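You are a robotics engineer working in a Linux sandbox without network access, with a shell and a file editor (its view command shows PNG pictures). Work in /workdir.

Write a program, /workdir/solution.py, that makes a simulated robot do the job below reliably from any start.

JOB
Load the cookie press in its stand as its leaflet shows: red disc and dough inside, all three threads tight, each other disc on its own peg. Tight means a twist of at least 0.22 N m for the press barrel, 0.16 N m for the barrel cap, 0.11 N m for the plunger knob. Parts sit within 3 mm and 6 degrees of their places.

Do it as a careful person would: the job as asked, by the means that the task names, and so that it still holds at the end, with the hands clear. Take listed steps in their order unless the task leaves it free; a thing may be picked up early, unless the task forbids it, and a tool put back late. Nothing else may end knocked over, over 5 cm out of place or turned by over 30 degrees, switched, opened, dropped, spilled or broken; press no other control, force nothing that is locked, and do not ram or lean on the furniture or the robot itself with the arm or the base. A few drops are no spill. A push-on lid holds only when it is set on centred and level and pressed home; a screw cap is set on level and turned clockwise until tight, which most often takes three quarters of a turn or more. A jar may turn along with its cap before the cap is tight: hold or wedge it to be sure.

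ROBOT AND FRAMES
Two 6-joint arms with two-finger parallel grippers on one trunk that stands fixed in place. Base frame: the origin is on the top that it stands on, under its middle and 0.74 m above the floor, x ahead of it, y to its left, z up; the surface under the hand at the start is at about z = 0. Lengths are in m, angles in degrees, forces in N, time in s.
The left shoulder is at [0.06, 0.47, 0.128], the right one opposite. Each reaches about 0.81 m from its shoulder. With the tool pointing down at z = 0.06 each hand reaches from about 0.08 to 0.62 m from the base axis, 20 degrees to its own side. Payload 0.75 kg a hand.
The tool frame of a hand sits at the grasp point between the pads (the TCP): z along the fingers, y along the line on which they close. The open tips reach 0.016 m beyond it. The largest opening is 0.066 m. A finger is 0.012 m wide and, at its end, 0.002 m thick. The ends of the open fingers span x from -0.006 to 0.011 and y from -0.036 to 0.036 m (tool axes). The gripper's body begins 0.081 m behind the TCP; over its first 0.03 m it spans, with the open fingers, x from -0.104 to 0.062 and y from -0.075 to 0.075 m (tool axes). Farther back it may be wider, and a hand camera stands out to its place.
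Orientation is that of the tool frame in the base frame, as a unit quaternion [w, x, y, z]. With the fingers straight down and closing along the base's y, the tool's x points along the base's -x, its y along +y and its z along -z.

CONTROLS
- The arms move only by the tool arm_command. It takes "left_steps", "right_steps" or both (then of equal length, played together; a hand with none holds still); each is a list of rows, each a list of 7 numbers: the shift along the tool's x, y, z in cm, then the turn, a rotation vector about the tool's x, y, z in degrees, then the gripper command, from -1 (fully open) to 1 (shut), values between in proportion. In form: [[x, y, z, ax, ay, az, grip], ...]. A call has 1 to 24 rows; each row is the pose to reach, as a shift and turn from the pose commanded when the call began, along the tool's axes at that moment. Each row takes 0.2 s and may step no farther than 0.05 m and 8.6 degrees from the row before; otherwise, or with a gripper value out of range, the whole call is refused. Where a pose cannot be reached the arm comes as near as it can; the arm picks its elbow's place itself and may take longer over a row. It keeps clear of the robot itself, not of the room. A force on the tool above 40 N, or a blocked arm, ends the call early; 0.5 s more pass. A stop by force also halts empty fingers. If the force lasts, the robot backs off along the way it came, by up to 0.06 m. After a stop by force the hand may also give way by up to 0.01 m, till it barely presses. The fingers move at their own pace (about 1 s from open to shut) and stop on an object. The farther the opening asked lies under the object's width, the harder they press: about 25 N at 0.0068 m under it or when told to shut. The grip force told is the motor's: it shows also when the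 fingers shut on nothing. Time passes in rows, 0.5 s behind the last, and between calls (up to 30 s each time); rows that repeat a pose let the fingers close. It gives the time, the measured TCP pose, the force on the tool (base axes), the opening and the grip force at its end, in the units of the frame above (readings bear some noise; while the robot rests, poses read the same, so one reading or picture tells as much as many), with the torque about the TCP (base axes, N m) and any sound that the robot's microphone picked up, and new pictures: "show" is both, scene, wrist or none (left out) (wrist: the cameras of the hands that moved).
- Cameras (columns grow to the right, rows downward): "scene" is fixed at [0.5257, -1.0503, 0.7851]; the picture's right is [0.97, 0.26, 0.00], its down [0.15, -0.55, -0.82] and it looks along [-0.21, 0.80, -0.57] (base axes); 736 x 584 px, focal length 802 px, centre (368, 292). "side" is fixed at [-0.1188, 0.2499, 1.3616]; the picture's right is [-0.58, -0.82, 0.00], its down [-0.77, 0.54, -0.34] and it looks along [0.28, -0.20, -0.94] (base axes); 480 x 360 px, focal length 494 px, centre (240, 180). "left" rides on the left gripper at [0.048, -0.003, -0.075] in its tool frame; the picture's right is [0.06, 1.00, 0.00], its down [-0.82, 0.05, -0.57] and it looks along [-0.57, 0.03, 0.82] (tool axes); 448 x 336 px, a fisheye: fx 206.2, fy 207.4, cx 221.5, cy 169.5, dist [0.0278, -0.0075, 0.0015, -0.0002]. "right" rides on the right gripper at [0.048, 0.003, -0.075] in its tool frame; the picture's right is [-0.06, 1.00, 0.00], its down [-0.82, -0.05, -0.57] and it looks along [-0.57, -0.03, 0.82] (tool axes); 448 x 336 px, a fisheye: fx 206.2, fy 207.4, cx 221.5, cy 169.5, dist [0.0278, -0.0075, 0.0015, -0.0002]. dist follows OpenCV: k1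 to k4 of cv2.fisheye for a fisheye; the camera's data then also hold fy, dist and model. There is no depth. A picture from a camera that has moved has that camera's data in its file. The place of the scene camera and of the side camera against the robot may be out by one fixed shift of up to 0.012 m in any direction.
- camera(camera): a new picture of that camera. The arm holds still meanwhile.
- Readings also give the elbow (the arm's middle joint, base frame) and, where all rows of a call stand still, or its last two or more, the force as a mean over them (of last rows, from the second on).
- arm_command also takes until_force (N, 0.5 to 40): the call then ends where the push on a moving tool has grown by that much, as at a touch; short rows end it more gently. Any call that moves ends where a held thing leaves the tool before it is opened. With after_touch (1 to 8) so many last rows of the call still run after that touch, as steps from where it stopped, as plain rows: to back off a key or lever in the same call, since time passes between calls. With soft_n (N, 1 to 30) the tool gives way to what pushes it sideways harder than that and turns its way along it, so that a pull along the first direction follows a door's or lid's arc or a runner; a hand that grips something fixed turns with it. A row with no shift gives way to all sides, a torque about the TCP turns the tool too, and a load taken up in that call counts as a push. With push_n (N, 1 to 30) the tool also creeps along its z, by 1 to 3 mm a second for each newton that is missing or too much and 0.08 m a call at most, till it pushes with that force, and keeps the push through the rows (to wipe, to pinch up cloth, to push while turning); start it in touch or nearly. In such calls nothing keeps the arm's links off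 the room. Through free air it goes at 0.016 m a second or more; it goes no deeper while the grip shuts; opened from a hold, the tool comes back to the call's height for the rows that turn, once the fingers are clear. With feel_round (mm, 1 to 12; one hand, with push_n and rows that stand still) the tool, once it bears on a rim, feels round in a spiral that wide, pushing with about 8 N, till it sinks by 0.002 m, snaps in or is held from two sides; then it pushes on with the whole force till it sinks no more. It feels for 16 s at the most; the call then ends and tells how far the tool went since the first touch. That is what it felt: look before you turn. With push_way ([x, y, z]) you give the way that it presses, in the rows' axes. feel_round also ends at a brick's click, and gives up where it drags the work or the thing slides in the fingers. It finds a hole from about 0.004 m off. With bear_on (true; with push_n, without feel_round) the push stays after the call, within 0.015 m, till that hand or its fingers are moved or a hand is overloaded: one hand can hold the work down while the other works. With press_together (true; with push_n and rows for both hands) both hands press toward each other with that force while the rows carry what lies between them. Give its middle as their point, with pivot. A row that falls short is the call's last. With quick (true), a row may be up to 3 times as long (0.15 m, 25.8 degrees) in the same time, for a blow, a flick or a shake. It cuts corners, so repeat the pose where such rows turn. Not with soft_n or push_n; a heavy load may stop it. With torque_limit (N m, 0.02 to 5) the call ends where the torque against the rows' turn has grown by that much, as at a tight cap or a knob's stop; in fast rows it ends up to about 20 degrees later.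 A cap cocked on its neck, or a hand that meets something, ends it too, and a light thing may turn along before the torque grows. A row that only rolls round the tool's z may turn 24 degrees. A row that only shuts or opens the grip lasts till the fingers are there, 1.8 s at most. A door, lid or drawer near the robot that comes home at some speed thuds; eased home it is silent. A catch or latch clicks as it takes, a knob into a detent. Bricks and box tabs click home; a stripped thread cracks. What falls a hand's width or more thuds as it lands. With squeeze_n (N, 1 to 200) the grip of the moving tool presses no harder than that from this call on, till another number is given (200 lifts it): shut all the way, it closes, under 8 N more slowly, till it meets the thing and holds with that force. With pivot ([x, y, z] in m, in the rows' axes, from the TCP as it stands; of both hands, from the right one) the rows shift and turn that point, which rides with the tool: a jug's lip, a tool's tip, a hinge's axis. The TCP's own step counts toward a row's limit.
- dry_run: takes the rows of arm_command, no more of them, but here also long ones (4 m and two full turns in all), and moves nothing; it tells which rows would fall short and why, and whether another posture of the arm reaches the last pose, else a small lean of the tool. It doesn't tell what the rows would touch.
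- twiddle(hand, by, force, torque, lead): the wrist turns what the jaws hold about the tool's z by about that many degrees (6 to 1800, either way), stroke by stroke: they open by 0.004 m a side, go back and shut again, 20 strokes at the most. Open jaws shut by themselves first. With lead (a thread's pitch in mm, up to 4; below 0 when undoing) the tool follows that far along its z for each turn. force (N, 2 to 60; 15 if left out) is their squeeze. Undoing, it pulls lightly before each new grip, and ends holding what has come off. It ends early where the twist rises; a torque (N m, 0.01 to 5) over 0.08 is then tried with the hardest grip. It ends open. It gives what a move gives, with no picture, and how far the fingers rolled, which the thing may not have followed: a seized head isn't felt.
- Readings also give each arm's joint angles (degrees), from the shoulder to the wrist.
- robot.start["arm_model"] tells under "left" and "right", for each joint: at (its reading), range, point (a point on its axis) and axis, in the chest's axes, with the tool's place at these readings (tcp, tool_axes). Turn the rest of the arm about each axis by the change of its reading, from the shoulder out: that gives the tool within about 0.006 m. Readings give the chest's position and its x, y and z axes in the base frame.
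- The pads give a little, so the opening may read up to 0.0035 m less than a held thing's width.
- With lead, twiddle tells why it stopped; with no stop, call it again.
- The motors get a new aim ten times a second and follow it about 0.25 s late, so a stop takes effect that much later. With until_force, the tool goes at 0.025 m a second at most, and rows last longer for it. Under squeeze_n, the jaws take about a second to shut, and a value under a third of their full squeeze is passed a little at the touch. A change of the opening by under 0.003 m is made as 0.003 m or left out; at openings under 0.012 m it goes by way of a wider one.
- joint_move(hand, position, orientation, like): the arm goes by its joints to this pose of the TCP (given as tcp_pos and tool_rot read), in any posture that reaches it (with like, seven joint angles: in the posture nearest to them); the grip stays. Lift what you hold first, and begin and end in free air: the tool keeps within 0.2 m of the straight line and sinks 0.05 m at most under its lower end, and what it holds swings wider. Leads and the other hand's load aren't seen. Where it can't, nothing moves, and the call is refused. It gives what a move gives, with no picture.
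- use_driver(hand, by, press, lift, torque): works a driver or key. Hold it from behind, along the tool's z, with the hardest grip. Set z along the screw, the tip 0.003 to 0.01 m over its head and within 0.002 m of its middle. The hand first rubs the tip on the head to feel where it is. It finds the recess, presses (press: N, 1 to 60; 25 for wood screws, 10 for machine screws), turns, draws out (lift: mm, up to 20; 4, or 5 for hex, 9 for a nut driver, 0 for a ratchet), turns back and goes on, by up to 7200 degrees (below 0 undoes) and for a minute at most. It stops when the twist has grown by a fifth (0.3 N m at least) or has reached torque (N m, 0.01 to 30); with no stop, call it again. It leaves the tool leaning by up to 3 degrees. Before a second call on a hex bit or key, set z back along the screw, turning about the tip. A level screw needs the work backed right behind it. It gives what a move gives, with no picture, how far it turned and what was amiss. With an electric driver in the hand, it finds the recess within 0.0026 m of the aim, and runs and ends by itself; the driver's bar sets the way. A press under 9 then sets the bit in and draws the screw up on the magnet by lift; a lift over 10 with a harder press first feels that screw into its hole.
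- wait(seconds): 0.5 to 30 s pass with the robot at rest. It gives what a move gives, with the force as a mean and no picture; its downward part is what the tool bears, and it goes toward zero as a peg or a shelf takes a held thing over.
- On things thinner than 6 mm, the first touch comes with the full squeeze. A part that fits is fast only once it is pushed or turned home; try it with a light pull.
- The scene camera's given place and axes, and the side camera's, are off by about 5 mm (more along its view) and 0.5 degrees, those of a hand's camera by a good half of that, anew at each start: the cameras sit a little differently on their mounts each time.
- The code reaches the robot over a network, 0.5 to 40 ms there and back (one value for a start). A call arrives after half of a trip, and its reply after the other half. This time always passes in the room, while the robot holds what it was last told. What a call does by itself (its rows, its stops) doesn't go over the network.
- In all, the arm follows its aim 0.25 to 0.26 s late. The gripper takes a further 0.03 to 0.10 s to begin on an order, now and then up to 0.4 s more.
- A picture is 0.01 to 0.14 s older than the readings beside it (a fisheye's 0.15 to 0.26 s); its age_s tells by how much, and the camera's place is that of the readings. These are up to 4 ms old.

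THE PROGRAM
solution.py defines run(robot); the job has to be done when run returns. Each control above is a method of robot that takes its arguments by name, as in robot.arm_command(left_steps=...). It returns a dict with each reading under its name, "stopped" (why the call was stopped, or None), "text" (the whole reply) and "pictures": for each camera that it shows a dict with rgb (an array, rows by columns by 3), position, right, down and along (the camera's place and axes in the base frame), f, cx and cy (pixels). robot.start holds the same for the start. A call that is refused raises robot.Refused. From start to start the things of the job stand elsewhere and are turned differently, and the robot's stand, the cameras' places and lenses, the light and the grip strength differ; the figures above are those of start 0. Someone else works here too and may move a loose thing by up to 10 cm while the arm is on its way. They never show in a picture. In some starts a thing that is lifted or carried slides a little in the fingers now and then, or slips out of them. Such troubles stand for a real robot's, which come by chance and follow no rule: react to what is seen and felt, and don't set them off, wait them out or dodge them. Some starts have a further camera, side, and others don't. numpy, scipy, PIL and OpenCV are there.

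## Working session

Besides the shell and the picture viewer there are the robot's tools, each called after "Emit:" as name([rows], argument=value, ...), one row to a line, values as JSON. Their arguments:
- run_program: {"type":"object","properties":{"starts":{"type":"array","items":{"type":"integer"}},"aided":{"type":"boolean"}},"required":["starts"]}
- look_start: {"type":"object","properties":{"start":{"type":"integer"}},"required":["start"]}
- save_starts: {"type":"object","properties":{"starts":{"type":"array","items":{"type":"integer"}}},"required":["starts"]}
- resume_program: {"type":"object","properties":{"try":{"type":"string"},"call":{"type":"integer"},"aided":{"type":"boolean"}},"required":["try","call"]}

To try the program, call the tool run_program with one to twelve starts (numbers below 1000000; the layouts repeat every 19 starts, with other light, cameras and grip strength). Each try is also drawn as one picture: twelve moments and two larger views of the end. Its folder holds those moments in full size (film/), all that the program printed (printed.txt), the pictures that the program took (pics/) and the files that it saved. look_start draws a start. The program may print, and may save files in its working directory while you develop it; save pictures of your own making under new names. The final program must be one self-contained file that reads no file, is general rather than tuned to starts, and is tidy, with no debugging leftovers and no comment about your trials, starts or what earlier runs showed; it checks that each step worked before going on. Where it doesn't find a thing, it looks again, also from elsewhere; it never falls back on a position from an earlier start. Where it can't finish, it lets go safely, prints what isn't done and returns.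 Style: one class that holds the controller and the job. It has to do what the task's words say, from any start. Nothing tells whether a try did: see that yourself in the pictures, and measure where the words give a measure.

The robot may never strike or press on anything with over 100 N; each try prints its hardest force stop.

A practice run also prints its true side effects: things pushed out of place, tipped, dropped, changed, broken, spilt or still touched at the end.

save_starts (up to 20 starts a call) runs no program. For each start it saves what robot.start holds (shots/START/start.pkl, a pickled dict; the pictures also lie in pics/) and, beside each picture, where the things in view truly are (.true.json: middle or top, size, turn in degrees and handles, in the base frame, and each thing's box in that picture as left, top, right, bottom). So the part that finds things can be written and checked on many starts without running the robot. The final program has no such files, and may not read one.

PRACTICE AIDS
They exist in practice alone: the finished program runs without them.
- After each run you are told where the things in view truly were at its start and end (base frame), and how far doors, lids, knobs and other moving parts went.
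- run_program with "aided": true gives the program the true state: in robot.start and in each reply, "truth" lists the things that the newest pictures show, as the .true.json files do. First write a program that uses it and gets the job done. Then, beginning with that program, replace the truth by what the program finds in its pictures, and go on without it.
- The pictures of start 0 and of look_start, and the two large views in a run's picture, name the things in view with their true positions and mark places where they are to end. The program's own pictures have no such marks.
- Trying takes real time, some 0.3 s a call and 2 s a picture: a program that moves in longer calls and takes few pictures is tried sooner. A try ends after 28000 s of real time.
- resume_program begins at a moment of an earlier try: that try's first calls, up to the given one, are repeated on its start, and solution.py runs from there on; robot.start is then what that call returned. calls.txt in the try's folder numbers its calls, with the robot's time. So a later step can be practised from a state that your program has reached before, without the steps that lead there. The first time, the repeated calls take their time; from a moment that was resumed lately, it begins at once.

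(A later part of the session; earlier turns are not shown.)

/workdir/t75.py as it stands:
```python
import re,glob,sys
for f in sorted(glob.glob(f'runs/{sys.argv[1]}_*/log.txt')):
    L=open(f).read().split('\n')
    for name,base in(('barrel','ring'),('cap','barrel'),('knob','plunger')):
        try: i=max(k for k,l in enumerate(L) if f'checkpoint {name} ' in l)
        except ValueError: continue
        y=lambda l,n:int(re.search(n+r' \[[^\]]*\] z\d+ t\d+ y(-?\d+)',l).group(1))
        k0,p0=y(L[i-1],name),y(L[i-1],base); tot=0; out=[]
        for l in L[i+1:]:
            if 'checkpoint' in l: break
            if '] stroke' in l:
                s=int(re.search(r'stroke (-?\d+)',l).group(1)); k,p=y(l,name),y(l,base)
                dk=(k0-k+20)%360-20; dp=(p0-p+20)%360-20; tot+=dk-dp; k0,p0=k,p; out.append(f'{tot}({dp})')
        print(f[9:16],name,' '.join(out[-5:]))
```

Emit:
run_program(starts=[58,65,66,67,68,69,70,71], aided=true)

```text
start 58: the program ran to its end; ended at 1804 s after 1383 calls; force stops 0; side effects: none; picture: runs/076_start58/film.png
truly, at the start (base frame, m): press stand middle [0.296, -0.085, 0.028], turned -144.0 degrees; nose ring middle [0.125, 0.127, 0.01], turned -96.0 degrees; blue disc middle [0.233, -0.29, 0.016], turned -97.0 degrees; red disc middle [0.306, -0.299, 0.016], turned -97.0 degrees; green disc middle [0.38, -0.308, 0.016], turned -97.0 degrees; yellow disc middle [0.453, -0.318, 0.016], turned -97.0 degrees; chilled dough log middle [0.228, 0.275, 0.034], turned -99.0 degrees; press plunger middle [0.484, -0.033, 0.045], turned 63.0 degrees; press barrel middle [0.449, 0.155, 0.026], turned 11.0 degrees; barrel cap middle [0.248, 0.104, 0.009], turned -51.0 degrees; plunger knob middle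 [0.489, -0.16, 0.016], turned -69.0 degrees; ribbed drainer middle [0.343, -0.304, 0.007], turned -97.0 degrees; white saucer middle [0.228, 0.275, 0.007], turned -99.0 degrees; press leaflet middle [0.634, -0.03, 0.133], turned -90.0 degrees; sugar bee middle [0.305, -0.58, 0.038], turned 0.0 degrees; sugar bee middle [0.253, -0.58, 0.038], turned 0.0 degrees
truly, at the end (base frame, m): press stand middle [0.294, -0.086, 0.028], turned -144.0 degrees; nose ring middle [0.349, -0.046, 0.032], turned -156.0 degrees; blue disc middle [0.302, -0.118, 0.041], turned -27.0 degrees; red disc middle [0.35, -0.045, 0.028], turned -66.0 degrees; green disc middle [0.266, -0.069, 0.041], turned 42.0 degrees; yellow disc middle [0.231, -0.131, 0.041], turned -57.0 degrees; chilled dough log middle [0.347, -0.047, 0.061], turned 61.0 degrees; press plunger middle [0.348, -0.046, 0.136], turned -152.0 degrees; press barrel middle [0.349, -0.046, 0.081], turned -61.0 degrees; barrel cap middle [0.349, -0.046, 0.128], turned 97.0 degrees; plunger knob middle [0.348, -0.046, 0.185], turned 96.0 degrees; sugar bee middle [0.305, -0.58, 0.038], turned 0.0 degrees; sugar bee middle [0.253, -0.58, 0.038], turned 0.0 degrees; cake pillar middle [0.357, -0.58, 0.05], turned -90.0 degrees; ribbed drainer middle [0.343, -0.304, 0.007], turned -97.0 degrees; white saucer middle [0.228, 0.275, 0.007], turned -99.0 degrees
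Trying again: the barrel's thread did not catch, so its other end goes down.
Trying again: the left hand does not hold the plunger part.
The cookie press is loaded.
  TRUTH ring [-0. -0.] z22 t0 y-156 | red [-1.4 -0.3] z25 t0 y-66 | barrel [-0. -0.] z31 t0 y-61 | dough [ 2.2 -0.4] z31 t0 y61 | plunger [ 0.8 -0.6] z91 t0 y-152 | cap [-0. -0.] z119 t0 y97 | knob [ 0.8 -0.6] z169 t0 y96 | blue [ 0.3 -1.4] z38 t0 y-27 | green [0.7 1.8] z38 t0 y42 | yellow [ 1.4 -0.6] z38 t0 y-57
real 2775 calls 1369 t 1804.4

start 65: the program ran to its end; ended at 1519 s after 1178 calls; force stops 0; side effects: none; picture: runs/076_start65/film.png
truly, at the start (base frame, m): press stand middle [0.392, -0.106, 0.028], turned 175.0 degrees; nose ring middle [0.457, 0.223, 0.01], turned -145.0 degrees; blue disc middle [0.205, -0.253, 0.016], turned -87.0 degrees; red disc middle [0.279, -0.249, 0.016], turned -87.0 degrees; green disc middle [0.353, -0.245, 0.016], turned -87.0 degrees; yellow disc middle [0.427, -0.241, 0.016], turned -87.0 degrees; chilled dough log middle [0.282, 0.306, 0.034], turned -88.0 degrees; press plunger middle [0.341, 0.054, 0.045], turned -178.0 degrees; press barrel middle [0.207, 0.002, 0.026], turned 57.0 degrees; barrel cap middle [0.355, 0.133, 0.009], turned -100.0 degrees; plunger knob middle [0.132, 0.119, 0.016], turned -107.0 degrees; ribbed drainer middle [0.316, -0.247, 0.007], turned -87.0 degrees; white saucer middle [0.282, 0.306, 0.007], turned -88.0 degrees; press leaflet middle [0.634, 0.02, 0.133], turned -90.0 degrees; sugar bee middle [0.305, -0.53, 0.038], turned 0.0 degrees; cake pillar middle [0.357, -0.53, 0.05], turned -90.0 degrees
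truly, at the end (base frame, m): press stand middle [0.389, -0.106, 0.028], turned 174.0 degrees; nose ring middle [0.455, -0.113, 0.032], turned 36.0 degrees; blue disc middle [0.373, -0.138, 0.041], turned 42.0 degrees; red disc middle [0.457, -0.113, 0.028], turned -101.0 degrees; green disc middle [0.379, -0.073, 0.041], turned -3.0 degrees; yellow disc middle [0.312, -0.099, 0.041], turned -93.0 degrees; chilled dough log middle [0.457, -0.112, 0.061], turned 32.0 degrees; press plunger middle [0.455, -0.113, 0.136], turned -31.0 degrees; press barrel middle [0.455, -0.113, 0.081], turned 20.0 degrees; barrel cap middle [0.455, -0.113, 0.128], turned 42.0 degrees; plunger knob middle [0.455, -0.113, 0.185], turned 11.0 degrees; sugar bee middle [0.305, -0.53, 0.038], turned 0.0 degrees; sugar bee middle [0.253, -0.53, 0.038], turned 0.0 degrees; cake pillar middle [0.357, -0.53, 0.05], turned -90.0 degrees; sugar bee middle [0.305, -0.585, 0.038], turned 0.0 degrees; sugar bee middle [0.253, -0.585, 0.038], turned 0.0 degrees
The cookie press is loaded.
  TRUTH ring [1.6 0.1] z22 t0 y36 | red [-0.4 -0.1] z25 t0 y-101 | barrel [1.6 0.1] z31 t0 y20 | dough [-0.3 -1.1] z31 t0 y32 | plunger [1.6 0.1] z91 t0 y-31 | cap [1.6 0.1] z119 t0 y42 | knob [1.6 0.1] z169 t0 y11 | blue [0.6 1.5] z38 t0 y42 | green [1.4 0.2] z38 t0 y-3 | yellow [1.3 1.1] z38 t0 y-93
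real 2510 calls 1177 t 1519.1

start 66: the program ran to its end; ended at 1037 s after 799 calls; force stops 0; side effects: none; picture: runs/076_start66/film.png
truly, at the start (base frame, m): press stand middle [0.308, -0.083, 0.028], turned -95.0 degrees; nose ring middle [0.163, -0.12, 0.01], turned -177.0 degrees; blue disc middle [0.246, -0.367, 0.016], turned -79.0 degrees; red disc middle [0.319, -0.353, 0.016], turned -79.0 degrees; green disc middle [0.391, -0.338, 0.016], turned -79.0 degrees; yellow disc middle [0.464, -0.324, 0.016], turned -79.0 degrees; chilled dough log middle [0.394, 0.237, 0.034], turned -84.0 degrees; press plunger middle [0.496, 0.046, 0.045], turned -8.0 degrees; press barrel middle [0.126, 0.003, 0.026], turned 122.0 degrees; barrel cap middle [0.531, 0.239, 0.009], turned -85.0 degrees; plunger knob middle [0.44, -0.025, 0.016], turned -101.0 degrees; ribbed drainer middle [0.355, -0.345, 0.007], turned -79.0 degrees; white saucer middle [0.394, 0.237, 0.007], turned -84.0 degrees; press leaflet middle [0.634, -0.03, 0.133], turned -90.0 degrees; cake pillar middle [0.357, -0.58, 0.05], turned -90.0 degrees; sugar bee middle [0.305, -0.58, 0.038], turned 0.0 degrees
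truly, at the end (base frame, m): press stand middle [0.308, -0.086, 0.028], turned -95.0 degrees; nose ring middle [0.305, -0.018, 0.038], turned 160.0 degrees; blue disc middle [0.246, -0.367, 0.016], turned -79.0 degrees; red disc middle [0.304, -0.019, 0.034], turned -51.0 degrees; green disc middle [0.391, -0.338, 0.016], turned -79.0 degrees; yellow disc middle [0.464, -0.324, 0.016], turned -79.0 degrees; chilled dough log middle [0.313, -0.019, 0.066], turned -105.0 degrees; press plunger middle [0.309, 0.086, 0.045], turned -16.0 degrees; press barrel middle [0.315, -0.019, 0.086], turned -60.0 degrees; barrel cap middle [0.531, 0.239, 0.009], turned -85.0 degrees; plunger knob middle [0.44, -0.025, 0.016], turned -101.0 degrees; sugar bee middle [0.253, -0.58, 0.038], turned 0.0 degrees; sugar bee middle [0.305, -0.58, 0.038], turned 0.0 degrees; cake pillar middle [0.357, -0.58, 0.05], turned -90.0 degrees; ribbed drainer middle [0.355, -0.345, 0.007], turned -79.0 degrees; sugar bee middle [0.253, -0.635, 0.038], turned 0.0 degrees
Trying again: the barrel's thread did not catch, so its other end goes down.
Trying again: the barrel part is not in its place.
Trying again: the barrel part is not in its place.
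Trying again: the barrel part is not in its place.
Trying again: the barrel part is not in its place.
Trying again: the barrel part is not in its place.
Trying again: the barrel part is not in its place.
Trying again: the barrel part is not in its place.
Giving up: the barrel part is not in its place.
Not done: put the plunger part, put the cap part, screw the cap part, put the knob part, screw the knob part, put the blue part, put the green part, p
  TRUTH ring [ 0.5 -8.9] z20 t11 y160 | red [ 1.6 -9.8] z24 t11 y-51 | barrel [0.6 1.1] z30 t11 y-60 | dough [ 0.8 -0.9] z31 t11 y-105
real 1351 calls 796 t 1036.8

start 67: the program ran to its end; ended at 1758 s after 1404 calls; force stops 0; side effects: none; picture: runs/076_start67/film.png
truly, at the start (base frame, m): press stand middle [0.167, -0.076, 0.028], turned -93.0 degrees; nose ring middle [0.151, 0.126, 0.01], turned 83.0 degrees; blue disc middle [0.115, -0.25, 0.016], turned -100.0 degrees; red disc middle [0.188, -0.263, 0.016], turned -100.0 degrees; green disc middle [0.26, -0.277, 0.016], turned -100.0 degrees; yellow disc middle [0.333, -0.29, 0.016], turned -100.0 degrees; chilled dough log middle [0.2, 0.245, 0.034], turned -106.0 degrees; press plunger middle [0.3, -0.167, 0.045], turned 164.0 degrees; press barrel middle [0.393, 0.234, 0.026], turned -15.0 degrees; barrel cap middle [0.361, -0.078, 0.009], turned -6.0 degrees; plunger knob middle [0.365, 0.133, 0.016], turned -128.0 degrees; ribbed drainer middle [0.224, -0.27, 0.007], turned -100.0 degrees; press leaflet middle [0.584, -0.03, 0.133], turned -90.0 degrees; white saucer middle [0.2, 0.245, 0.007], turned -106.0 degrees
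truly, at the end (base frame, m): press stand middle [0.169, -0.09, 0.028], turned -93.0 degrees; nose ring middle [0.173, -0.023, 0.032], turned 79.0 degrees; blue disc middle [0.202, -0.104, 0.041], turned 91.0 degrees; red disc middle [0.172, -0.023, 0.028], turned -42.0 degrees; green disc middle [0.137, -0.099, 0.041], turned 92.0 degrees; yellow disc middle [0.165, -0.165, 0.041], turned -58.0 degrees; chilled dough log middle [0.173, -0.025, 0.061], turned -125.0 degrees; press plunger middle [0.172, -0.024, 0.136], turned -7.0 degrees; press barrel middle [0.173, -0.023, 0.081], turned -91.0 degrees; barrel cap middle [0.173, -0.023, 0.128], turned -173.0 degrees; plunger knob middle [0.172, -0.024, 0.185], turned 43.0 degrees; cake pillar middle [0.307, -0.58, 0.05], turned -90.0 degrees; sugar bee middle [0.255, -0.58, 0.038], turned 0.0 degrees; sugar bee middle [0.203, -0.58, 0.038], turned 0.0 degrees; ribbed drainer middle [0.224, -0.271, 0.007], turned -100.0 degrees; cake pillar middle [0.307, -0.635, 0.05], turned -90.0 degrees
Trying again: the barrel part does not go into its place.
The cookie press is loaded.
  TRUTH ring [0.9 0.5] z22 t0 y79 | red [ 0.9 -0.5] z25 t0 y-42 | barrel [0.9 0.5] z31 t0 y-91 | dough [2.9 0.6] z31 t0 y-125 | plunger [ 1.9 -0.5] z91 t0 y-7 | cap [0.9 0.5] z119 t0 y-173 | knob [ 1.9 -0.5] z169 t0 y43 | blue [0.3 1.7] z38 t0 y91 | green [-1.3  0.5] z38 t0 y92 | yellow [-0.9 -0.1] z38 t0 y-58
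real 2850 calls 1371 t 1757.6

start 68: the program ran to its end; ended at 1415 s after 1080 calls; force stops 0; side effects: none; picture: runs/076_start68/film.png
truly, at the start (base frame, m): press stand middle [0.291, -0.025, 0.028], turned -90.0 degrees; nose ring middle [0.11, 0.094, 0.01], turned 129.0 degrees; blue disc middle [0.331, -0.27, 0.016], turned -86.0 degrees; red disc middle [0.405, -0.265, 0.016], turned -86.0 degrees; green disc middle [0.479, -0.259, 0.016], turned -86.0 degrees; yellow disc middle [0.553, -0.254, 0.016], turned -86.0 degrees; chilled dough log middle [0.177, 0.259, 0.034], turned -91.0 degrees; press plunger middle [0.417, 0.217, 0.045], turned -175.0 degrees; press barrel middle [0.58, 0.308, 0.026], turned -4.0 degrees; barrel cap middle [0.446, 0.101, 0.009], turned -70.0 degrees; plunger knob middle [0.443, -0.114, 0.016], turned 74.0 degrees; ribbed drainer middle [0.442, -0.262, 0.007], turned -86.0 degrees; white saucer middle [0.177, 0.259, 0.007], turned -91.0 degrees; press leaflet middle [0.626, 0.012, 0.133], turned -92.0 degrees; cake pillar middle [0.357, -0.53, 0.05], turned -90.0 degrees; sugar bee middle [0.305, -0.53, 0.038], turned 0.0 degrees
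truly, at the end (base frame, m): press stand middle [0.293, -0.027, 0.028], turned -90.0 degrees; nose ring middle [0.293, 0.041, 0.032], turned 136.0 degrees; blue disc middle [0.325, -0.038, 0.041], turned -145.0 degrees; red disc middle [0.294, 0.041, 0.028], turned -69.0 degrees; green disc middle [0.262, -0.038, 0.041], turned 94.0 degrees; yellow disc middle [0.291, -0.105, 0.041], turned -63.0 degrees; chilled dough log middle [0.291, 0.043, 0.061], turned -93.0 degrees; press plunger middle [0.293, 0.042, 0.136], turned -56.0 degrees; press barrel middle [0.293, 0.041, 0.081], turned -64.0 degrees; barrel cap middle [0.293, 0.041, 0.128], turned 96.0 degrees; plunger knob middle [0.293, 0.042, 0.185], turned -116.0 degrees; sugar bee middle [0.253, -0.53, 0.038], turned 0.0 degrees; sugar bee middle [0.305, -0.53, 0.038], turned 0.0 degrees; cake pillar middle [0.357, -0.53, 0.05], turned -90.0 degrees; sugar bee middle [0.253, -0.585, 0.038], turned 0.0 degrees; sugar bee middle [0.305, -0.585, 0.038], turned 0.0 degrees
Trying again: the barrel's thread did not catch, so its other end goes down.
The cookie press is loaded.
  TRUTH ring [0. 0.] z22 t0 y136 | red [0. 1.] z25 t0 y-69 | barrel [0. 0.] z31 t0 y-64 | dough [-2. -2.] z31 t0 y-93 | plunger [-1.  0.] z91 t0 y-56 | cap [0. 0.] z119 t0 y96 | knob [-1.  0.] z169 t0 y-116 | blue [-1.  0.] z38 t0 y-145 | green [-1.  1.] z38 t0 y94 | yellow [ 2. -2.] z38 t0 y-63
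real 2158 calls 1076 t 1414.8

start 69: the program ran to its end; ended at 1411 s after 1057 calls; force stops 0; side effects: none; picture: runs/076_start69/film.png
truly, at the start (base frame, m): press stand middle [0.254, -0.075, 0.028], turned 151.0 degrees; nose ring middle [0.208, 0.136, 0.01], turned 82.0 degrees; blue disc middle [0.192, -0.282, 0.016], turned -92.0 degrees; red disc middle [0.266, -0.284, 0.016], turned -92.0 degrees; green disc middle [0.34, -0.287, 0.016], turned -92.0 degrees; yellow disc middle [0.414, -0.289, 0.016], turned -92.0 degrees; chilled dough log middle [0.331, 0.341, 0.034], turned -61.0 degrees; press plunger middle [0.469, -0.084, 0.045], turned 41.0 degrees; press barrel middle [0.433, 0.135, 0.026], turned -3.0 degrees; barrel cap middle [0.295, 0.17, 0.009], turned 104.0 degrees; plunger knob middle [0.459, 0.299, 0.016], turned 31.0 degrees; ribbed drainer middle [0.303, -0.285, 0.007], turned -92.0 degrees; white saucer middle [0.331, 0.341, 0.007], turned -61.0 degrees; press leaflet middle [0.634, 0.02, 0.133], turned -90.0 degrees; cake pillar middle [0.357, -0.53, 0.05], turned -90.0 degrees; sugar bee middle [0.305, -0.53, 0.038], turned 0.0 degrees
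truly, at the end (base frame, m): press stand middle [0.253, -0.077, 0.028], turned 151.0 degrees; nose ring middle [0.311, -0.11, 0.032], turned 49.0 degrees; blue disc middle [0.228, -0.097, 0.041], turned 14.0 degrees; red disc middle [0.311, -0.112, 0.028], turned -93.0 degrees; green disc middle [0.258, -0.043, 0.041], turned -31.0 degrees; yellow disc middle [0.187, -0.04, 0.041], turned -1.0 degrees; chilled dough log middle [0.309, -0.111, 0.061], turned -110.0 degrees; press plunger middle [0.311, -0.111, 0.136], turned -176.0 degrees; press barrel middle [0.311, -0.11, 0.081], turned 44.0 degrees; barrel cap middle [0.311, -0.11, 0.128], turned -104.0 degrees; plunger knob middle [0.311, -0.111, 0.185], turned -30.0 degrees; sugar bee middle [0.253, -0.53, 0.038], turned 0.0 degrees; sugar bee middle [0.305, -0.53, 0.038], turned 0.0 degrees; cake pillar middle [0.357, -0.53, 0.05], turned -90.0 degrees; sugar bee middle [0.253, -0.585, 0.038], turned 0.0 degrees; sugar bee middle [0.305, -0.585, 0.038], turned 0.0 degrees
Trying again: the left arm cannot reach [ 0.32 -0.11  0.12].
The cookie press is loaded.
  TRUTH ring [1.3 0.7] z22 t0 y49 | red [0.3 2.5] z25 t0 y-93 | barrel [1.3 0.7] z31 t0 y44 | dough [2.5 2.6] z31 t0 y-110 | plunger [0.8 1.6] z91 t0 y-176 | cap [1.3 0.7] z119 t0 y-104 | knob [0.8 1.6] z169 t0 y-30 | blue [ 0.2 -2.4] z38 t0 y14 | green [ 0.1 -0.2] z38 t0 y-31 | yellow [-0.3 -0.4] z38 t0 y-1
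real 2374 calls 1050 t 1410.6

start 70: the program ran to its end; ended at 1445 s after 1118 calls; force stops 0; side effects: none; picture: runs/076_start70/film.png
truly, at the start (base frame, m): press stand middle [0.241, -0.046, 0.028], turned 9.0 degrees; nose ring middle [0.406, 0.095, 0.01], turned -21.0 degrees; blue disc middle [0.234, -0.275, 0.016], turned -68.0 degrees; red disc middle [0.302, -0.247, 0.016], turned -68.0 degrees; green disc middle [0.37, -0.219, 0.016], turned -68.0 degrees; yellow disc middle [0.439, -0.19, 0.016], turned -68.0 degrees; chilled dough log middle [0.289, 0.189, 0.034], turned -88.0 degrees; press plunger middle [0.448, -0.029, 0.045], turned -17.0 degrees; press barrel middle [0.459, 0.342, 0.026], turned 53.0 degrees; barrel cap middle [0.261, 0.293, 0.009], turned 171.0 degrees; plunger knob middle [0.269, 0.085, 0.016], turned 110.0 degrees; white saucer middle [0.289, 0.189, 0.007], turned -88.0 degrees; ribbed drainer middle [0.336, -0.233, 0.007], turned -68.0 degrees; press leaflet middle [0.626, 0.058, 0.133], turned -91.0 degrees; cake pillar middle [0.357, -0.53, 0.05], turned -90.0 degrees; sugar bee middle [0.305, -0.53, 0.038], turned 0.0 degrees
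truly, at the end (base frame, m): press stand middle [0.241, -0.051, 0.028], turned 10.0 degrees; nose ring middle [0.174, -0.062, 0.032], turned -98.0 degrees; blue disc middle [0.247, -0.016, 0.041], turned -41.0 degrees; red disc middle [0.173, -0.063, 0.028], turned -39.0 degrees; green disc middle [0.258, -0.078, 0.041], turned -161.0 degrees; yellow disc middle [0.316, -0.037, 0.041], turned -57.0 degrees; chilled dough log middle [0.176, -0.062, 0.061], turned -133.0 degrees; press plunger middle [0.174, -0.061, 0.136], turned 169.0 degrees; press barrel middle [0.174, -0.062, 0.081], turned -78.0 degrees; barrel cap middle [0.174, -0.062, 0.128], turned -49.0 degrees; plunger knob middle [0.174, -0.061, 0.185], turned -110.0 degrees; sugar bee middle [0.305, -0.53, 0.038], turned 0.0 degrees; sugar bee middle [0.253, -0.53, 0.038], turned 0.0 degrees; cake pillar middle [0.357, -0.53, 0.05], turned -90.0 degrees; sugar bee middle [0.305, -0.585, 0.038], turned 0.0 degrees; sugar bee middle [0.253, -0.585, 0.038], turned 0.0 degrees
Trying again: the ring part does not sit in its place.
The cookie press is loaded.
  TRUTH ring [0.1 0.8] z22 t0 y-98 | red [-1.1 -0. ] z25 t0 y-39 | barrel [0.1 0.8] z31 t0 y-78 | dough [2.1 0.5] z31 t0 y-133 | plunger [0.3 1.8] z91 t0 y169 | cap [0.1 0.8] z119 t0 y-49 | knob [0.3 1.8] z169 t0 y-110 | blue [-0.   1.4] z38 t0 y-41 | green [0.1 2.5] z38 t0 y-161 | yellow [0.3 0.8] z38 t0 y-57
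real 2339 calls 1118 t 1444.8

start 71: the program ran to its end; ended at 1488 s after 1129 calls; force stops 0; side effects: none; picture: runs/076_start71/film.png
truly, at the start (base frame, m): press stand middle [0.192, -0.065, 0.028], turned -65.0 degrees; nose ring middle [0.14, 0.145, 0.01], turned 114.0 degrees; blue disc middle [0.235, -0.277, 0.016], turned -88.0 degrees; red disc middle [0.309, -0.274, 0.016], turned -88.0 degrees; green disc middle [0.383, -0.271, 0.016], turned -88.0 degrees; yellow disc middle [0.457, -0.268, 0.016], turned -88.0 degrees; chilled dough log middle [0.314, 0.242, 0.034], turned -87.0 degrees; press plunger middle [0.437, 0.222, 0.045], turned -118.0 degrees; press barrel middle [0.388, 0.06, 0.026], turned 10.0 degrees; barrel cap middle [0.391, -0.033, 0.009], turned 92.0 degrees; plunger knob middle [0.465, -0.121, 0.016], turned -58.0 degrees; ribbed drainer middle [0.346, -0.272, 0.007], turned -88.0 degrees; white saucer middle [0.314, 0.242, 0.007], turned -87.0 degrees; cake pillar middle [0.357, -0.53, 0.05], turned -90.0 degrees; sugar bee middle [0.305, -0.53, 0.038], turned 0.0 degrees; press leaflet middle [0.612, 0.11, 0.133], turned -88.0 degrees
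truly, at the end (base frame, m): press stand middle [0.192, -0.063, 0.028], turned -65.0 degrees; nose ring middle [0.163, -0.002, 0.032], turned 99.0 degrees; blue disc middle [0.226, -0.059, 0.041], turned -123.0 degrees; red disc middle [0.162, -0.003, 0.028], turned -56.0 degrees; green disc middle [0.169, -0.087, 0.041], turned 118.0 degrees; yellow disc middle [0.226, -0.131, 0.041], turned -32.0 degrees; chilled dough log middle [0.165, -0.003, 0.061], turned -130.0 degrees; press plunger middle [0.162, -0.002, 0.136], turned -30.0 degrees; press barrel middle [0.163, -0.002, 0.081], turned -89.0 degrees; barrel cap middle [0.163, -0.002, 0.128], turned -75.0 degrees; plunger knob middle [0.162, -0.002, 0.185], turned 104.0 degrees; sugar bee middle [0.253, -0.53, 0.038], turned 0.0 degrees; sugar bee middle [0.305, -0.53, 0.038], turned 0.0 degrees; cake pillar middle [0.357, -0.53, 0.05], turned -90.0 degrees; sugar bee middle [0.253, -0.585, 0.038], turned 0.0 degrees; sugar bee middle [0.305, -0.585, 0.038], turned 0.0 degrees
Trying again: the cap part is not in its place.
The cookie press is loaded.
  TRUTH ring [ 0.5 -0.5] z22 t0 y99 | red [ 0.9 -1.8] z25 t0 y-56 | barrel [ 0.5 -0.5] z31 t0 y-89 | dough [2.2 0.9] z31 t0 y-130 | plunger [ 0.  -1.4] z91 t0 y-30 | cap [ 0.5 -0.5] z119 t0 y-75 | knob [ 0.  -1.4] z169 t0 y104 | blue [-1.3  0.5] z38 t0 y-123 | green [0. 1.] z38 t0 y118 | yellow [-0.   2.1] z38 t0 y-32
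real 2290 calls 1128 t 1487.5
```

```bash
cd /workdir && python3 t75.py 076; grep -h HOLDER runs/076_*/log.txt | head -40; cut -c1-260 runs/076_start66/log.txt | sed -n '/checkpoint red/,$p' | head -120
```

```text
start58 barrel 268(0) 358(0) 449(-1) 527(0) 544(3)
start58 cap 321(-1) 528(0) 554(4)
start58 knob 2060(3) 2132(1) 2144(26) 2161(82) 2161(98)
start65 barrel 269(1) 359(0) 449(0) 528(0) 541(13)
start65 cap 320(0) 530(0) 554(2)
start65 knob 2081(0) 2141(2) 2142(14) 2155(86) 2158(91)
start66 barrel 269(0) 359(0) 449(0) 527(0) 543(2)
start67 barrel 271(-1) 361(0) 450(1) 528(0) 541(2)
start67 cap 319(0) 526(1) 550(2)
start67 knob 1917(1) 2144(0) 2150(13) 2160(87) 2160(100)
start68 barrel 269(0) 359(0) 449(0) 526(1) 543(7)
start68 cap 320(0) 527(1) 537(1)
start68 knob 1906(0) 2135(0) 2145(13) 2159(83) 2159(99)
start69 barrel 301(0) 401(0) 501(0) 531(-1) 541(14)
start69 cap 320(0) 525(2) 540(4)
start69 knob 1882(11) 2105(4) 2146(13) 2160(79) 2160(91)
start70 barrel 269(0) 358(1) 448(0) 527(-1) 541(5)
start70 cap 321(-1) 529(0) 555(3)
start70 knob 1920(0) 2143(6) 2151(12) 2160(88) 2160(98)
start71 barrel 270(0) 359(0) 450(0) 529(0) 541(7)
start71 cap 319(0) 528(0) 553(2)
start71 knob 1875(1) 2102(1) 2147(2) 2161(86) 2161(94)
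   HOLDER miss [ 0.3 -0.5 -1.4]
   HOLDER miss [ 0.1 -0.1  0.1]
   HOLDER miss [-0.2 -0.3  0.7]
   HOLDER miss [ 0.4 -0.4  0.3]
   HOLDER miss [ 0.5 -0.   0.5]
   HOLDER miss [ 0.3 -0.5 -0.1]
   HOLDER miss [-0.1  0.3  0.3]
   HOLDER miss [ 0.3 -0.   0. ]
   HOLDER miss [-0.2 -0.1 -0.6]
   HOLDER miss [-0.1 -0.   0.8]
   HOLDER miss [ 0.3 -0.   0.2]
   HOLDER miss [ 0.1 -0.4  0.4]
   HOLDER miss [0.5 0.3 0.2]
   HOLDER miss [ 0.  -0.3 -0.4]
   HOLDER miss [-0.1 -0.5 -0.7]
   HOLDER miss [ 0.7 -0.1  1.1]
   HOLDER miss [-0.1  0.4 -0. ]
   HOLDER miss [-0.   0.5 -0.1]
   HOLDER miss [0.2 1.  0.2]
   HOLDER miss [ 0.1 -0.1 -0.7]
   HOLDER miss [-0.4 -0.6 -0.1]
   HOLDER miss [ 0.3 -0.5  1.1]
   HOLDER miss [ 0.9  0.2 -0.4]
   HOLDER miss [0.5 0.3 0.4]
== checkpoint red call 198 t=214.1
 plan barrel 0.28 left lean 75
   [207] sight barrel 1.00/84 1.00/84 err [ 3.3 -0.3 -0.3] tilt 90.0
   [211] sight barrel 1.00/84 1.00/84 err [ 3.2 -0.4  0. ] tilt 90.0
   [222] held barrel 1.00/84 0.97/72 change [0.2 0.9 0.1] 0.6 err [ 2.9 -0.3 -0.1] foot 102.3 tilt 90.4 90 F [-0.8, -0.8, -1.8]
   [227] stand True 0.98/43 0.98/43 err [3.3 0.2 0.1] 0.3
   [227] sight ring 0.74/156 0.76/156 err [ 3.2 -0.1  0. ] tilt 0.7
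REFUSED joint_move it found no way there; nothing moved {'position': [0.306, -0.01, 0.226], 'like': [63.575, 5.143, 0.0, 115.316, 6.14, -18.07, -2.794]}
   [234] held barrel 0.76/156 0.99/69 change [0.  0.  2.1] 3.3 err [ 3.6 -0.1  0.5] foot 52.6 tilt 3.3 176 F [0.6, -0.3, -0.1]
   [234] moved? False 0.77/60 [ 0.8 -1.4 -0.1]
   [241] held barrel 0.77/60 0.97/70 change [-0.2  0.2 -0.2] 2.1 err [4.5 0.2 0.2] foot 31.2 tilt 0.6 180 F [-1.0, 3.2, 9.1]
   FOOT barrel 31.1 true [0.031, 0.131] tilt 180 rel [-1. -1. 49.] ring 0.022 0
   [245] stand True 0.93/88 0.93/88 err [ 4.1 -0.4  0.1] 0.2
   [246] sight ring 0.87/30 0.87/31 err [ 3.8 -0.7  0.4] tilt 0.2
   [246] caught? False 0.26/72 1.00/72 0.31/73 [39.4, 28.7, 42.0] barrel [ 1.8 -0.8] z31 t180 y119
Trying again: the barrel's thread did not catch, so its other end goes down.
REFUSED joint_move it found no way there; nothing moved {'position': [0.34, 0.089, 0.25], 'like': [53.339, 35.817, 0.0, 32.411, 0.898, 120.3, 10.973]}
 plan barrel 0.91 left lean 75
   [266] sight barrel 1.00/84 1.00/84 err [ 3.3 -1.   1.3] tilt 90.0
   [269] sight barrel 1.00/84 1.00/84 err [ 3.3 -1.1  1.5] tilt 90.0
   [277] held barrel 1.00/84 1.00/74 change [0.2 0.4 0.1] 0.3 err [ 2.9 -1.5  1.2] foot 101.4 tilt 90.2 90 F [1.4, 0.1, -3.2]
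   [282] stand True 0.98/42 0.98/41 err [ 3.5 -0.1 -0. ] 0.3
   [282] sight ring 0.75/157 0.75/157 err [ 2.6 -0.1  0.1] tilt 0.7
REFUSED joint_move it found no way there; nothing moved {'position': [0.305, -0.009, 0.226], 'like': [63.605, 4.806, 0.0, 115.521, 5.81, -17.554, -2.36]}
   [289] held barrel 0.75/157 1.00/74 change [-2.1  0.4  1. ] 0.1 err [ 3.4 -0.1 -0.5] foot 55.5 tilt 0.3 0 F [0.1, 0.3, 1.4]
   [289] moved? False 0.80/61 [ 0.7 -0.5  0.3]
   [300] held barrel 0.80/61 1.00/74 change [-0.8 -0.2 -0.6] 2.2 err [ 4.3 -0.4 -0.4] foot 35.6 tilt 0.9 0 F [-2.6, 4.2, 11.8]
   FOOT barrel 35.6 true [0.035, 0.136] tilt 0 rel [ 0.  0. 54.] ring 0.022 0
   [304] stand True 0.92/90 0.92/90 err [ 4.4 -0.3 -0.1] 0.1
   [305] sight ring 0.88/51 0.88/51 err [ 4.2 -1.   0.4] tilt 0.3
   [305] caught? True 1.00/73 1.00/73 0.37/74 [35.1, 34.7, 45.8] barrel [1.7 0.2] z35 t0 y128
   [312] stand True 0.89/153 0.89/153 err [ 3.7 -0.6 -0.1] 0.1
   [312] seated? barrel True 1.00/68[ 0.   0.8 -0.3]t0.1 1.00/68[ 0.1  0.6 -1.1]t0.4
  TRUTH ring [0.7 0.1] z22 t0 y165 | red [ 1.8 -0.8] z25 t0 y-46 | barrel [0.7 0.1] z36 t0 y128
== checkpoint barrel call 313 t=372.4
 plan screw barrel 5.64 right lean 22 stroke 90 holder [-62.  26. 117.   0. -28.   0.] lean 65
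   [318] stand True 0.89/74 0.87/74 err [ 4.  -0.8  0. ] 0.1
   [318] sight barrel 1.00/76 1.00/76 err [ 3.6 -0.3 -0.1] tilt 0.2
   HOLDER miss [ 0.3 -0.   0. ]
   [326] sight barrel 1.00/18 1.00/18 err [ 4.9 -0.5  0. ] tilt 0.0
   [334] stroke 90 False wind run Fz -0.9 Mz 0.02 gf 24.7 25.4  TRUTH barrel [ 0.8 -0.9] z35 t0 y38 | ring [ 0.8 -0.9] z22 t0 y164
   [339] sight barrel 1.00/20 1.00/20 err [ 5.1 -0.6  1.1] tilt 0.1
   [347] stroke 90 False wind run Fz 0.6 Mz 0.06 gf 25.1 25.2  TRUTH barrel [0.7 0.1] z34 t0 y-53 | ring [0.7 0.1] z22 t0 y163
   [352] sight barrel 1.00/21 1.00/21 err [ 4.4 -0.4  1.2] tilt 0.1
   [360] stroke 90 False wind run Fz -0.3 Mz 0.02 gf 24.8 24.8  TRUTH barrel [0.7 0.1] z33 t0 y-143 | ring [0.7 0.1] z22 t0 y163
   [365] sight barrel 1.00/20 1.00/20 err [ 4.9 -0.3  1.4] tilt 0.1
   [373] stroke 90 False wind run Fz -1.2 Mz 0.06 gf 24.9 25.2  TRUTH barrel [0.7 0.1] z33 t0 y127 | ring [0.7 0.1] z22 t0 y163
   [378] sight barrel 1.00/20 1.00/20 err [ 5.4 -0.   0.6] tilt 0.1
   [386] stroke 90 False wind run Fz -0.9 Mz 0.03 gf 25.1 25.1  TRUTH barrel [0.6 1.1] z32 t0 y37 | ring [0.6 1.1] z22 t0 y163
   [391] sight barrel 1.00/20 1.00/20 err [4.4 0.  0.7] tilt 0.1
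   [399] stroke 78 False wind run Fz 1.1 Mz 0.08 gf 24.4 25.2  TRUTH barrel [-0.3  0.1] z31 t0 y-41 | ring [-0.3  0.1] z22 t0 y163
   [404] sight barrel 1.00/21 1.00/21 err [5.1 0.  0.9] tilt 0.2
   wind barrel True M [0, 6, 5, 24, 36, 32, 43] H [5, 21, 37, 24, 36] F [0, 2, 1]
   [418] stroke 25 True wind wind Fz 1.2 Mz 0.43 gf 22.8 24.7  TRUTH barrel [0.7 0.1] z31 t0 y-59 | ring [0.7 0.1] z22 t0 y161
   [432] stand True 0.96/63 0.96/63 err [ 4.7 -0.8 -0.1] 0.2
   [432] seated? barrel True 1.00/66[-0.8  0.4  0.2]t0.2 1.00/66[-0.5  0.3 -0. ]t0.4
  TRUTH ring [0.7 0.1] z22 t0 y161 | red [ 0.8 -0.9] z25 t0 y-50 | barrel [0.7 0.1] z31 t0 y-59
== checkpoint barrel_tight call 433 t=536.0
 plan dough 0.48 left lean 15
   [439] sight dough 1.00/76 1.00/76 err [ 3.  -1.   0.9] tilt 0.0
   [442] sight dough 1.00/76 1.00/76 err [ 3.1 -0.5  1.1] tilt 0.0
   [451] held dough 1.00/76 0.94/63 change [-0.3  0.4 -1.6] 0.5 err [ 3.3 -0.1  2.5] foot 62.5 tilt 0.4 0 F [0.3, -0.7, -2.4]
   [456] stand True 0.89/37 0.89/37 err [ 3.  -0.5 -0.1] 0.2
   [456] sight barrel 0.98/50 0.98/50 err [ 2.1 -0.6 -0.1] tilt 0.0
   [462] held dough 0.98/50 0.93/62 change [0.5 0.5 0.3] 0.2 err [ 3.2 -0.6  0.6] foot 141.6 tilt 0.2 0 F [2.0, -4.9, 0.0]
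   [462] moved? False 0.93/70 [ 0.3 -0.3  0.1]
   [468] held dough 0.93/70 0.86/63 change [ 0.1 -0.1 -0.3] 0.7 err [ 3.  -0.2  0.5] foot 118.5 tilt 0.4 0 F [1.0, -3.5, -0.3]
   FOOT dough 118.5 true [0.118, 0.178] tilt 0 rel [ -2.   1. 116.] ring 0.022 0
   [477] stand True 0.88/66 0.87/66 err [ 3.7 -0.9  0. ] 0.3
   [477] seated? dough True dough [ 0.8 -0.9] z31 t11 y-105
  TRUTH ring [ 0.5 -8.9] z20 t11 y160 | red [ 1.6 -9.8] z24 t11 y-51 | barrel [0.6 1.1] z30 t11 y-60 | dough [ 0.8 -0.9] z31 t11 y-105
== checkpoint dough call 478 t=596.3
 plan plunger 0.63 left lean 15
   [487] sight plunger 0.93/83 0.93/83 err [ 4.6 -1.5 -0.6] tilt 0.0
   [491] sight plunger 0.92/91 0.92/91 err [ 5.  -1.9 -1. ] tilt 0.0
   [501] held plunger 0.52/48 0.46/94 change [ 1.1  0.6 -3.2] 0.5 err [ 3.5 -0.9  1.9] foot 76.9 tilt 1.2 1 F [-4.7, 3.8, -2.8]
   [506] stand True 0.90/68 0.90/68 err [ 2.8 -0.7 -0. ] -0.1
   [506] sight barrel 0.32/51 0.30/50 err None tilt None
Trying again: the barrel part is not in its place.
 plan plunger 0.46 left lean 15
   [527] sight plunger 0.98/88 0.98/88 err [ 3.4 -1.6 -0.9] tilt 0.0
   [531] sight plunger 1.00/84 1.00/84 err [ 3.5 -1.5 -1.4] tilt 0.0
   [534] sight plunger 0.93/91 0.93/91 err [ 3.6 -1.4 -1. ] tilt 0.0
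   [541] held plunger 0.93/91 0.87/83 change [ 1.   1.  -2.8] 0.8 err [ 3.1 -0.5  1.7] foot 73.7 tilt 0.6 0 F [-0.2, -0.1, -3.4]
   [546] stand True 0.91/70 0.91/45 err [ 2.5 -0.6  0. ] -0.3
   [546] sight barrel 0.32/50 0.30/50 err None tilt None
Trying again: the barrel part is not in its place.
 plan plunger 0.46 left lean 15
   [565] sight plunger 0.99/87 0.99/87 err [ 4.4 -1.5 -1.2] tilt 0.0
   [568] sight plunger 0.98/84 0.98/84 err [ 4.2 -1.8 -1.5] tilt 0.0
   [571] sight plunger 0.92/92 0.91/92 err [ 4.5 -1.5 -0.9] tilt 0.0
   [577] held plunger 0.91/92 0.88/81 change [ 1.6  0.8 -3.7] 1.1 err [ 2.3 -0.2  2.1] foot 72.1 tilt 1.1 0 F [-0.2, -1.2, -2.4]
   [582] stand True 0.92/68 0.92/68 err [ 2.3 -0.6  0. ] -0.3
   [582] sight barrel 0.31/50 0.32/50 err None tilt None
Trying again: the barrel part is not in its place.
 plan plunger 0.46 left lean 15
   [601] sight plunger 1.00/86 0.99/86 err [ 4.  -1.5 -0.9] tilt 0.0
   [604] sight plunger 1.00/84 1.00/84 err [ 3.9 -1.6 -1.3] tilt 0.0
   [607] sight plunger 0.85/91 0.85/91 err [ 4.  -1.3 -0.8] tilt 0.0
   [616] held plunger 0.85/91 0.85/83 change [ 1.4  1.1 -2.6] 0.8 err [ 3.3 -0.7  1.3] foot 72.3 tilt 0.6 0 F [0.1, -0.9, -3.0]
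   [621] stand True 0.89/45 0.89/45 err [ 2.6 -0.6 -0.1] -0.1
   [621] sight barrel 0.44/50 0.44/50 err None tilt None
Trying again: the barrel part is not in its place.
 plan plunger 0.46 left lean 15
   [639] sight plunger 0.98/88 0.98/88 err [ 4.4 -1.4 -1. ] tilt 0.0
   [642] sight plunger 0.97/84 0.97/84 err [ 4.5 -1.5 -1.3] tilt 0.0
   [646] sight plunger 0.89/92 0.89/92 err [ 4.7 -1.4 -0.9] tilt 0.0
   [653] held plunger 0.89/92 0.88/82 change [ 1.4  0.9 -3.4] 0.9 err [ 3.1 -0.3  1.5] foot 71.5 tilt 0.8 0 F [0.6, -1.4, -2.8]
   [658] stand True 0.92/43 0.90/44 err [ 2.9 -0.7 -0.2] 0.1
   [658] sight barrel 0.32/50 0.30/50 err None tilt None
Trying again: the barrel part is not in its place.
 plan plunger 0.46 left lean 15
   [679] sight plunger 0.16/83 0.17/83 err None tilt None
 plan plunger 0.42 left lean 15
   [689] sight plunger 0.93/83 0.93/83 err [ 3.9 -2.  -0.7] tilt 0.0
   [692] sight plunger 0.95/91 0.95/91 err [ 4.2 -1.9 -0.9] tilt 0.0
   [700] held plunger 0.43/49 0.43/97 change [ 1.6  1.1 -3.9] 1.3 err [3.2 0.2 2.6] foot 72.6 tilt 1.4 0 F [0.6, -0.1, -2.2]
   [705] stand True 0.81/69 0.80/69 err [ 2.4 -0.4  0.2] -0.3
   [705] sight barrel 0.46/53 0.34/51 err None tilt None
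Trying again: the barrel part is not in its place.
```

View /workdir/runs/076_start66/film.png

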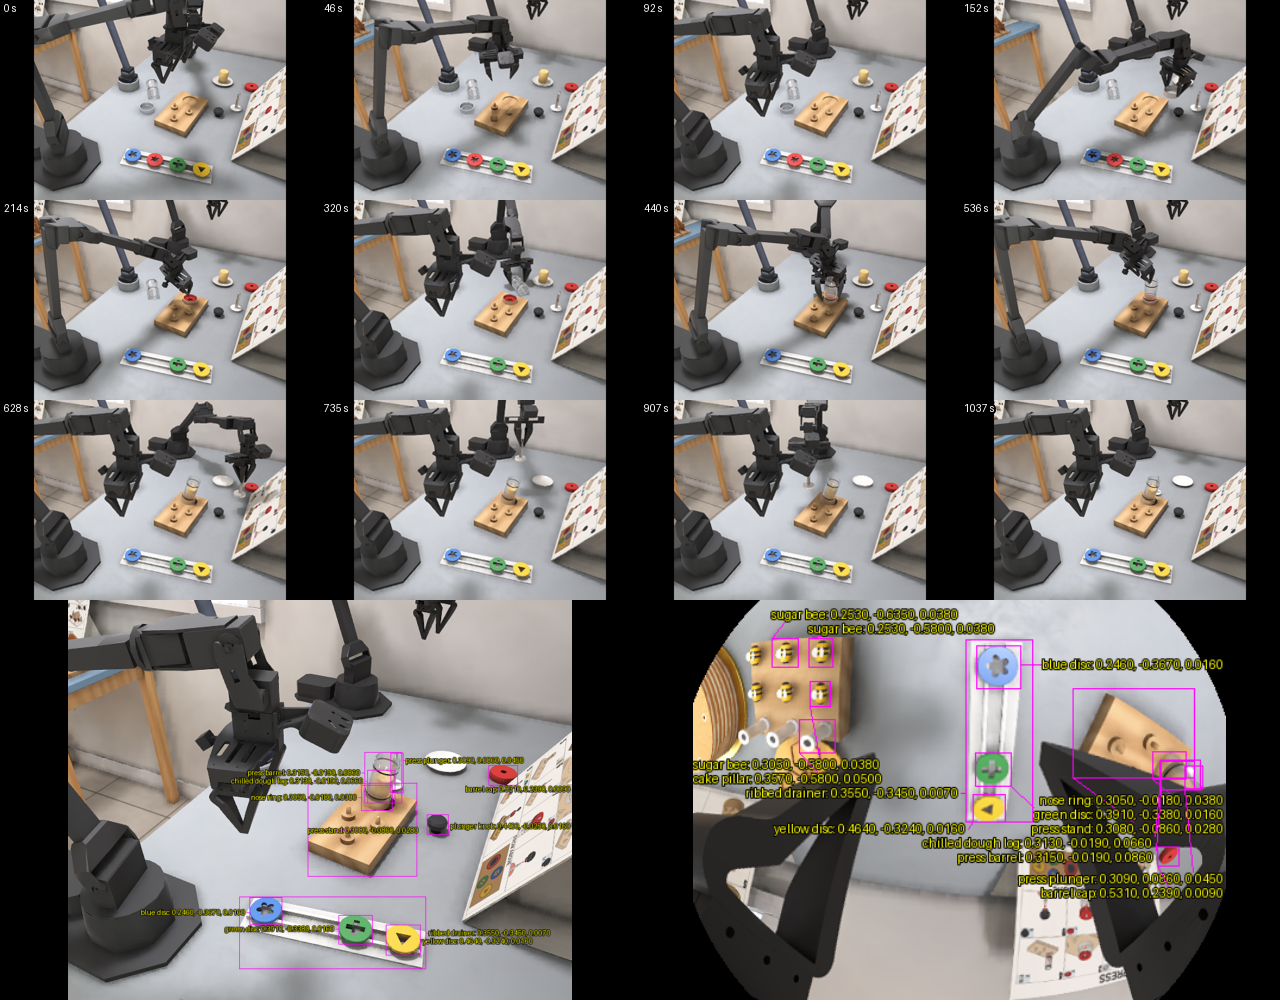

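```bash
cd /workdir && cat lib2.py | head -60; cat t72.py; sed -n 462,480p runs/076_start66/calls.txt | cut -c1-300
```

```text
import gzip,pickle,sys,glob,numpy as np,cv2
from core import *
np.set_printoptions(suppress=True, linewidth=200, precision=2)
def rundir(n): return glob.glob(f'runs/{int(n):03d}_*')[0]
def loadrun(n):
    d=pickle.load(gzip.open(rundir(n)+'/dev.pkl.gz'))
    V=[]
    for v in d['views']:
        v=SimpleNamespace(**v); v.rgb=v.rgb.astype(np.float32); v.free=v.free.astype(np.float32); V.append(v)
    d['views']=V; return d
def sheet(ims,cols,out='v/a.png'):
    h=max(i.shape[0] for i in ims);w=max(i.shape[1] for i in ims); W=np.zeros((h*((len(ims)+cols-1)//cols),w*cols,3),np.uint8)
    for k,im in enumerate(ims): W[k//cols*h:k//cols*h+im.shape[0],k%cols*w:k%cols*w+im.shape[1]]=np.clip(im,0,255)
    cv2.imwrite(out,W[:,:,::-1])
def crop(v,P,half=60,scale=4,draw=None,label=None,gain=1):
    """zoomed crop round point P, upright; draw: list of (points,colour)"""
    c=project(v,np.array(P,float)); M=np.array([[-scale,0,scale*(c[0]+half)],[0,-scale,scale*(c[1]+half)]],float)
    im=cv2.warpAffine(np.clip(v.rgb*gain,0,255).astype(np.uint8),M,(int(2*half*scale),)*2,flags=cv2.INTER_CUBIC)
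    for pts,col in draw or []:
        if len(pts):
            for p in project(v,np.array(pts))@M[:,:2].T+M[:,2]: cv2.circle(im,(int(p[0]*16),int(p[1]*16)),14,col,-1,cv2.LINE_AA,4)
    if label: cv2.putText(im,str(label),(3,14),0,.5,(255,255,0),1,cv2.LINE_AA)
    return im
def load(run,start):
    d=pickle.load(gzip.open(f'runs/{int(run):03d}_start{start}/dev.pkl.gz')); V=[]
    for v in d['views']:
        v=SimpleNamespace(**v); v.rgb=v.rgb.astype(np.float32); v.free=v.free.astype(np.float32); V.append(v)
    d['views']=V; return d
NAMES=dict(stand='press stand',ring='nose ring',barrel='press barrel',dough='chilled dough log',plunger='press plunger',cap='barrel cap',knob='plunger knob',leaflet='press leaflet',red='red disc',blue='blue disc',green='green disc',yellow='yellow disc',saucer='white saucer',drainer='ribbed drainer')
from lib2 import *
start=int(sys.argv[1]); a0,a1=int(sys.argv[2]),int(sys.argv[3])
d=load(74,start); c=CookiePressLoader.__new__(CookiePressLoader); c.arms=d['arms']
v=[v for v in d['views'] if v.n<=a1 and v.held=='red'][-1]; a=[x for x in c.arms if x.name==v.arm][0]
Rh=turn_z(np.pi/2-heading(v.tool[:3,1])); ring=v.places['ring'][:3,3]*(1,1,0)+v.stand[2,3]*UP
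for n,name,k,o in d['log']:
    if a0<=n<=a1 and a.name+'_joint angles' in o:
        for x in c.arms: x.held=None
        c.note(o); T=c.tool(a); F=T@v.grasp
        print(n,name[:5],len(k.get(a.name+'_steps',[])),'foot',(Rh@(F[:3,3]-ring)*1e3).round(1),'axis',(Rh@F[:3,2]/DEG).round(1)[:2],'F',(Rh@o[a.name+'_wrist_force']).round(1),'q',(c.joints(a)/DEG).round(1))
462 573.1 s camera
463 574.9 s arm_command
464 576.6 s arm_command
465 578.3 s arm_command
466 580.6 s arm_command
467 581.7 s wait
468 581.7 s camera
469 581.7 s camera
470 583.6 s arm_command
471 589.8 s arm_command
472 591.3 s arm_command
473 592.4 s arm_command
474 594.0 s joint_move
475 595.3 s arm_command
476 596.3 s wait
477 596.3 s camera
478 596.4 s camera
479 598.1 s arm_command
480 599.1 s arm_command
```

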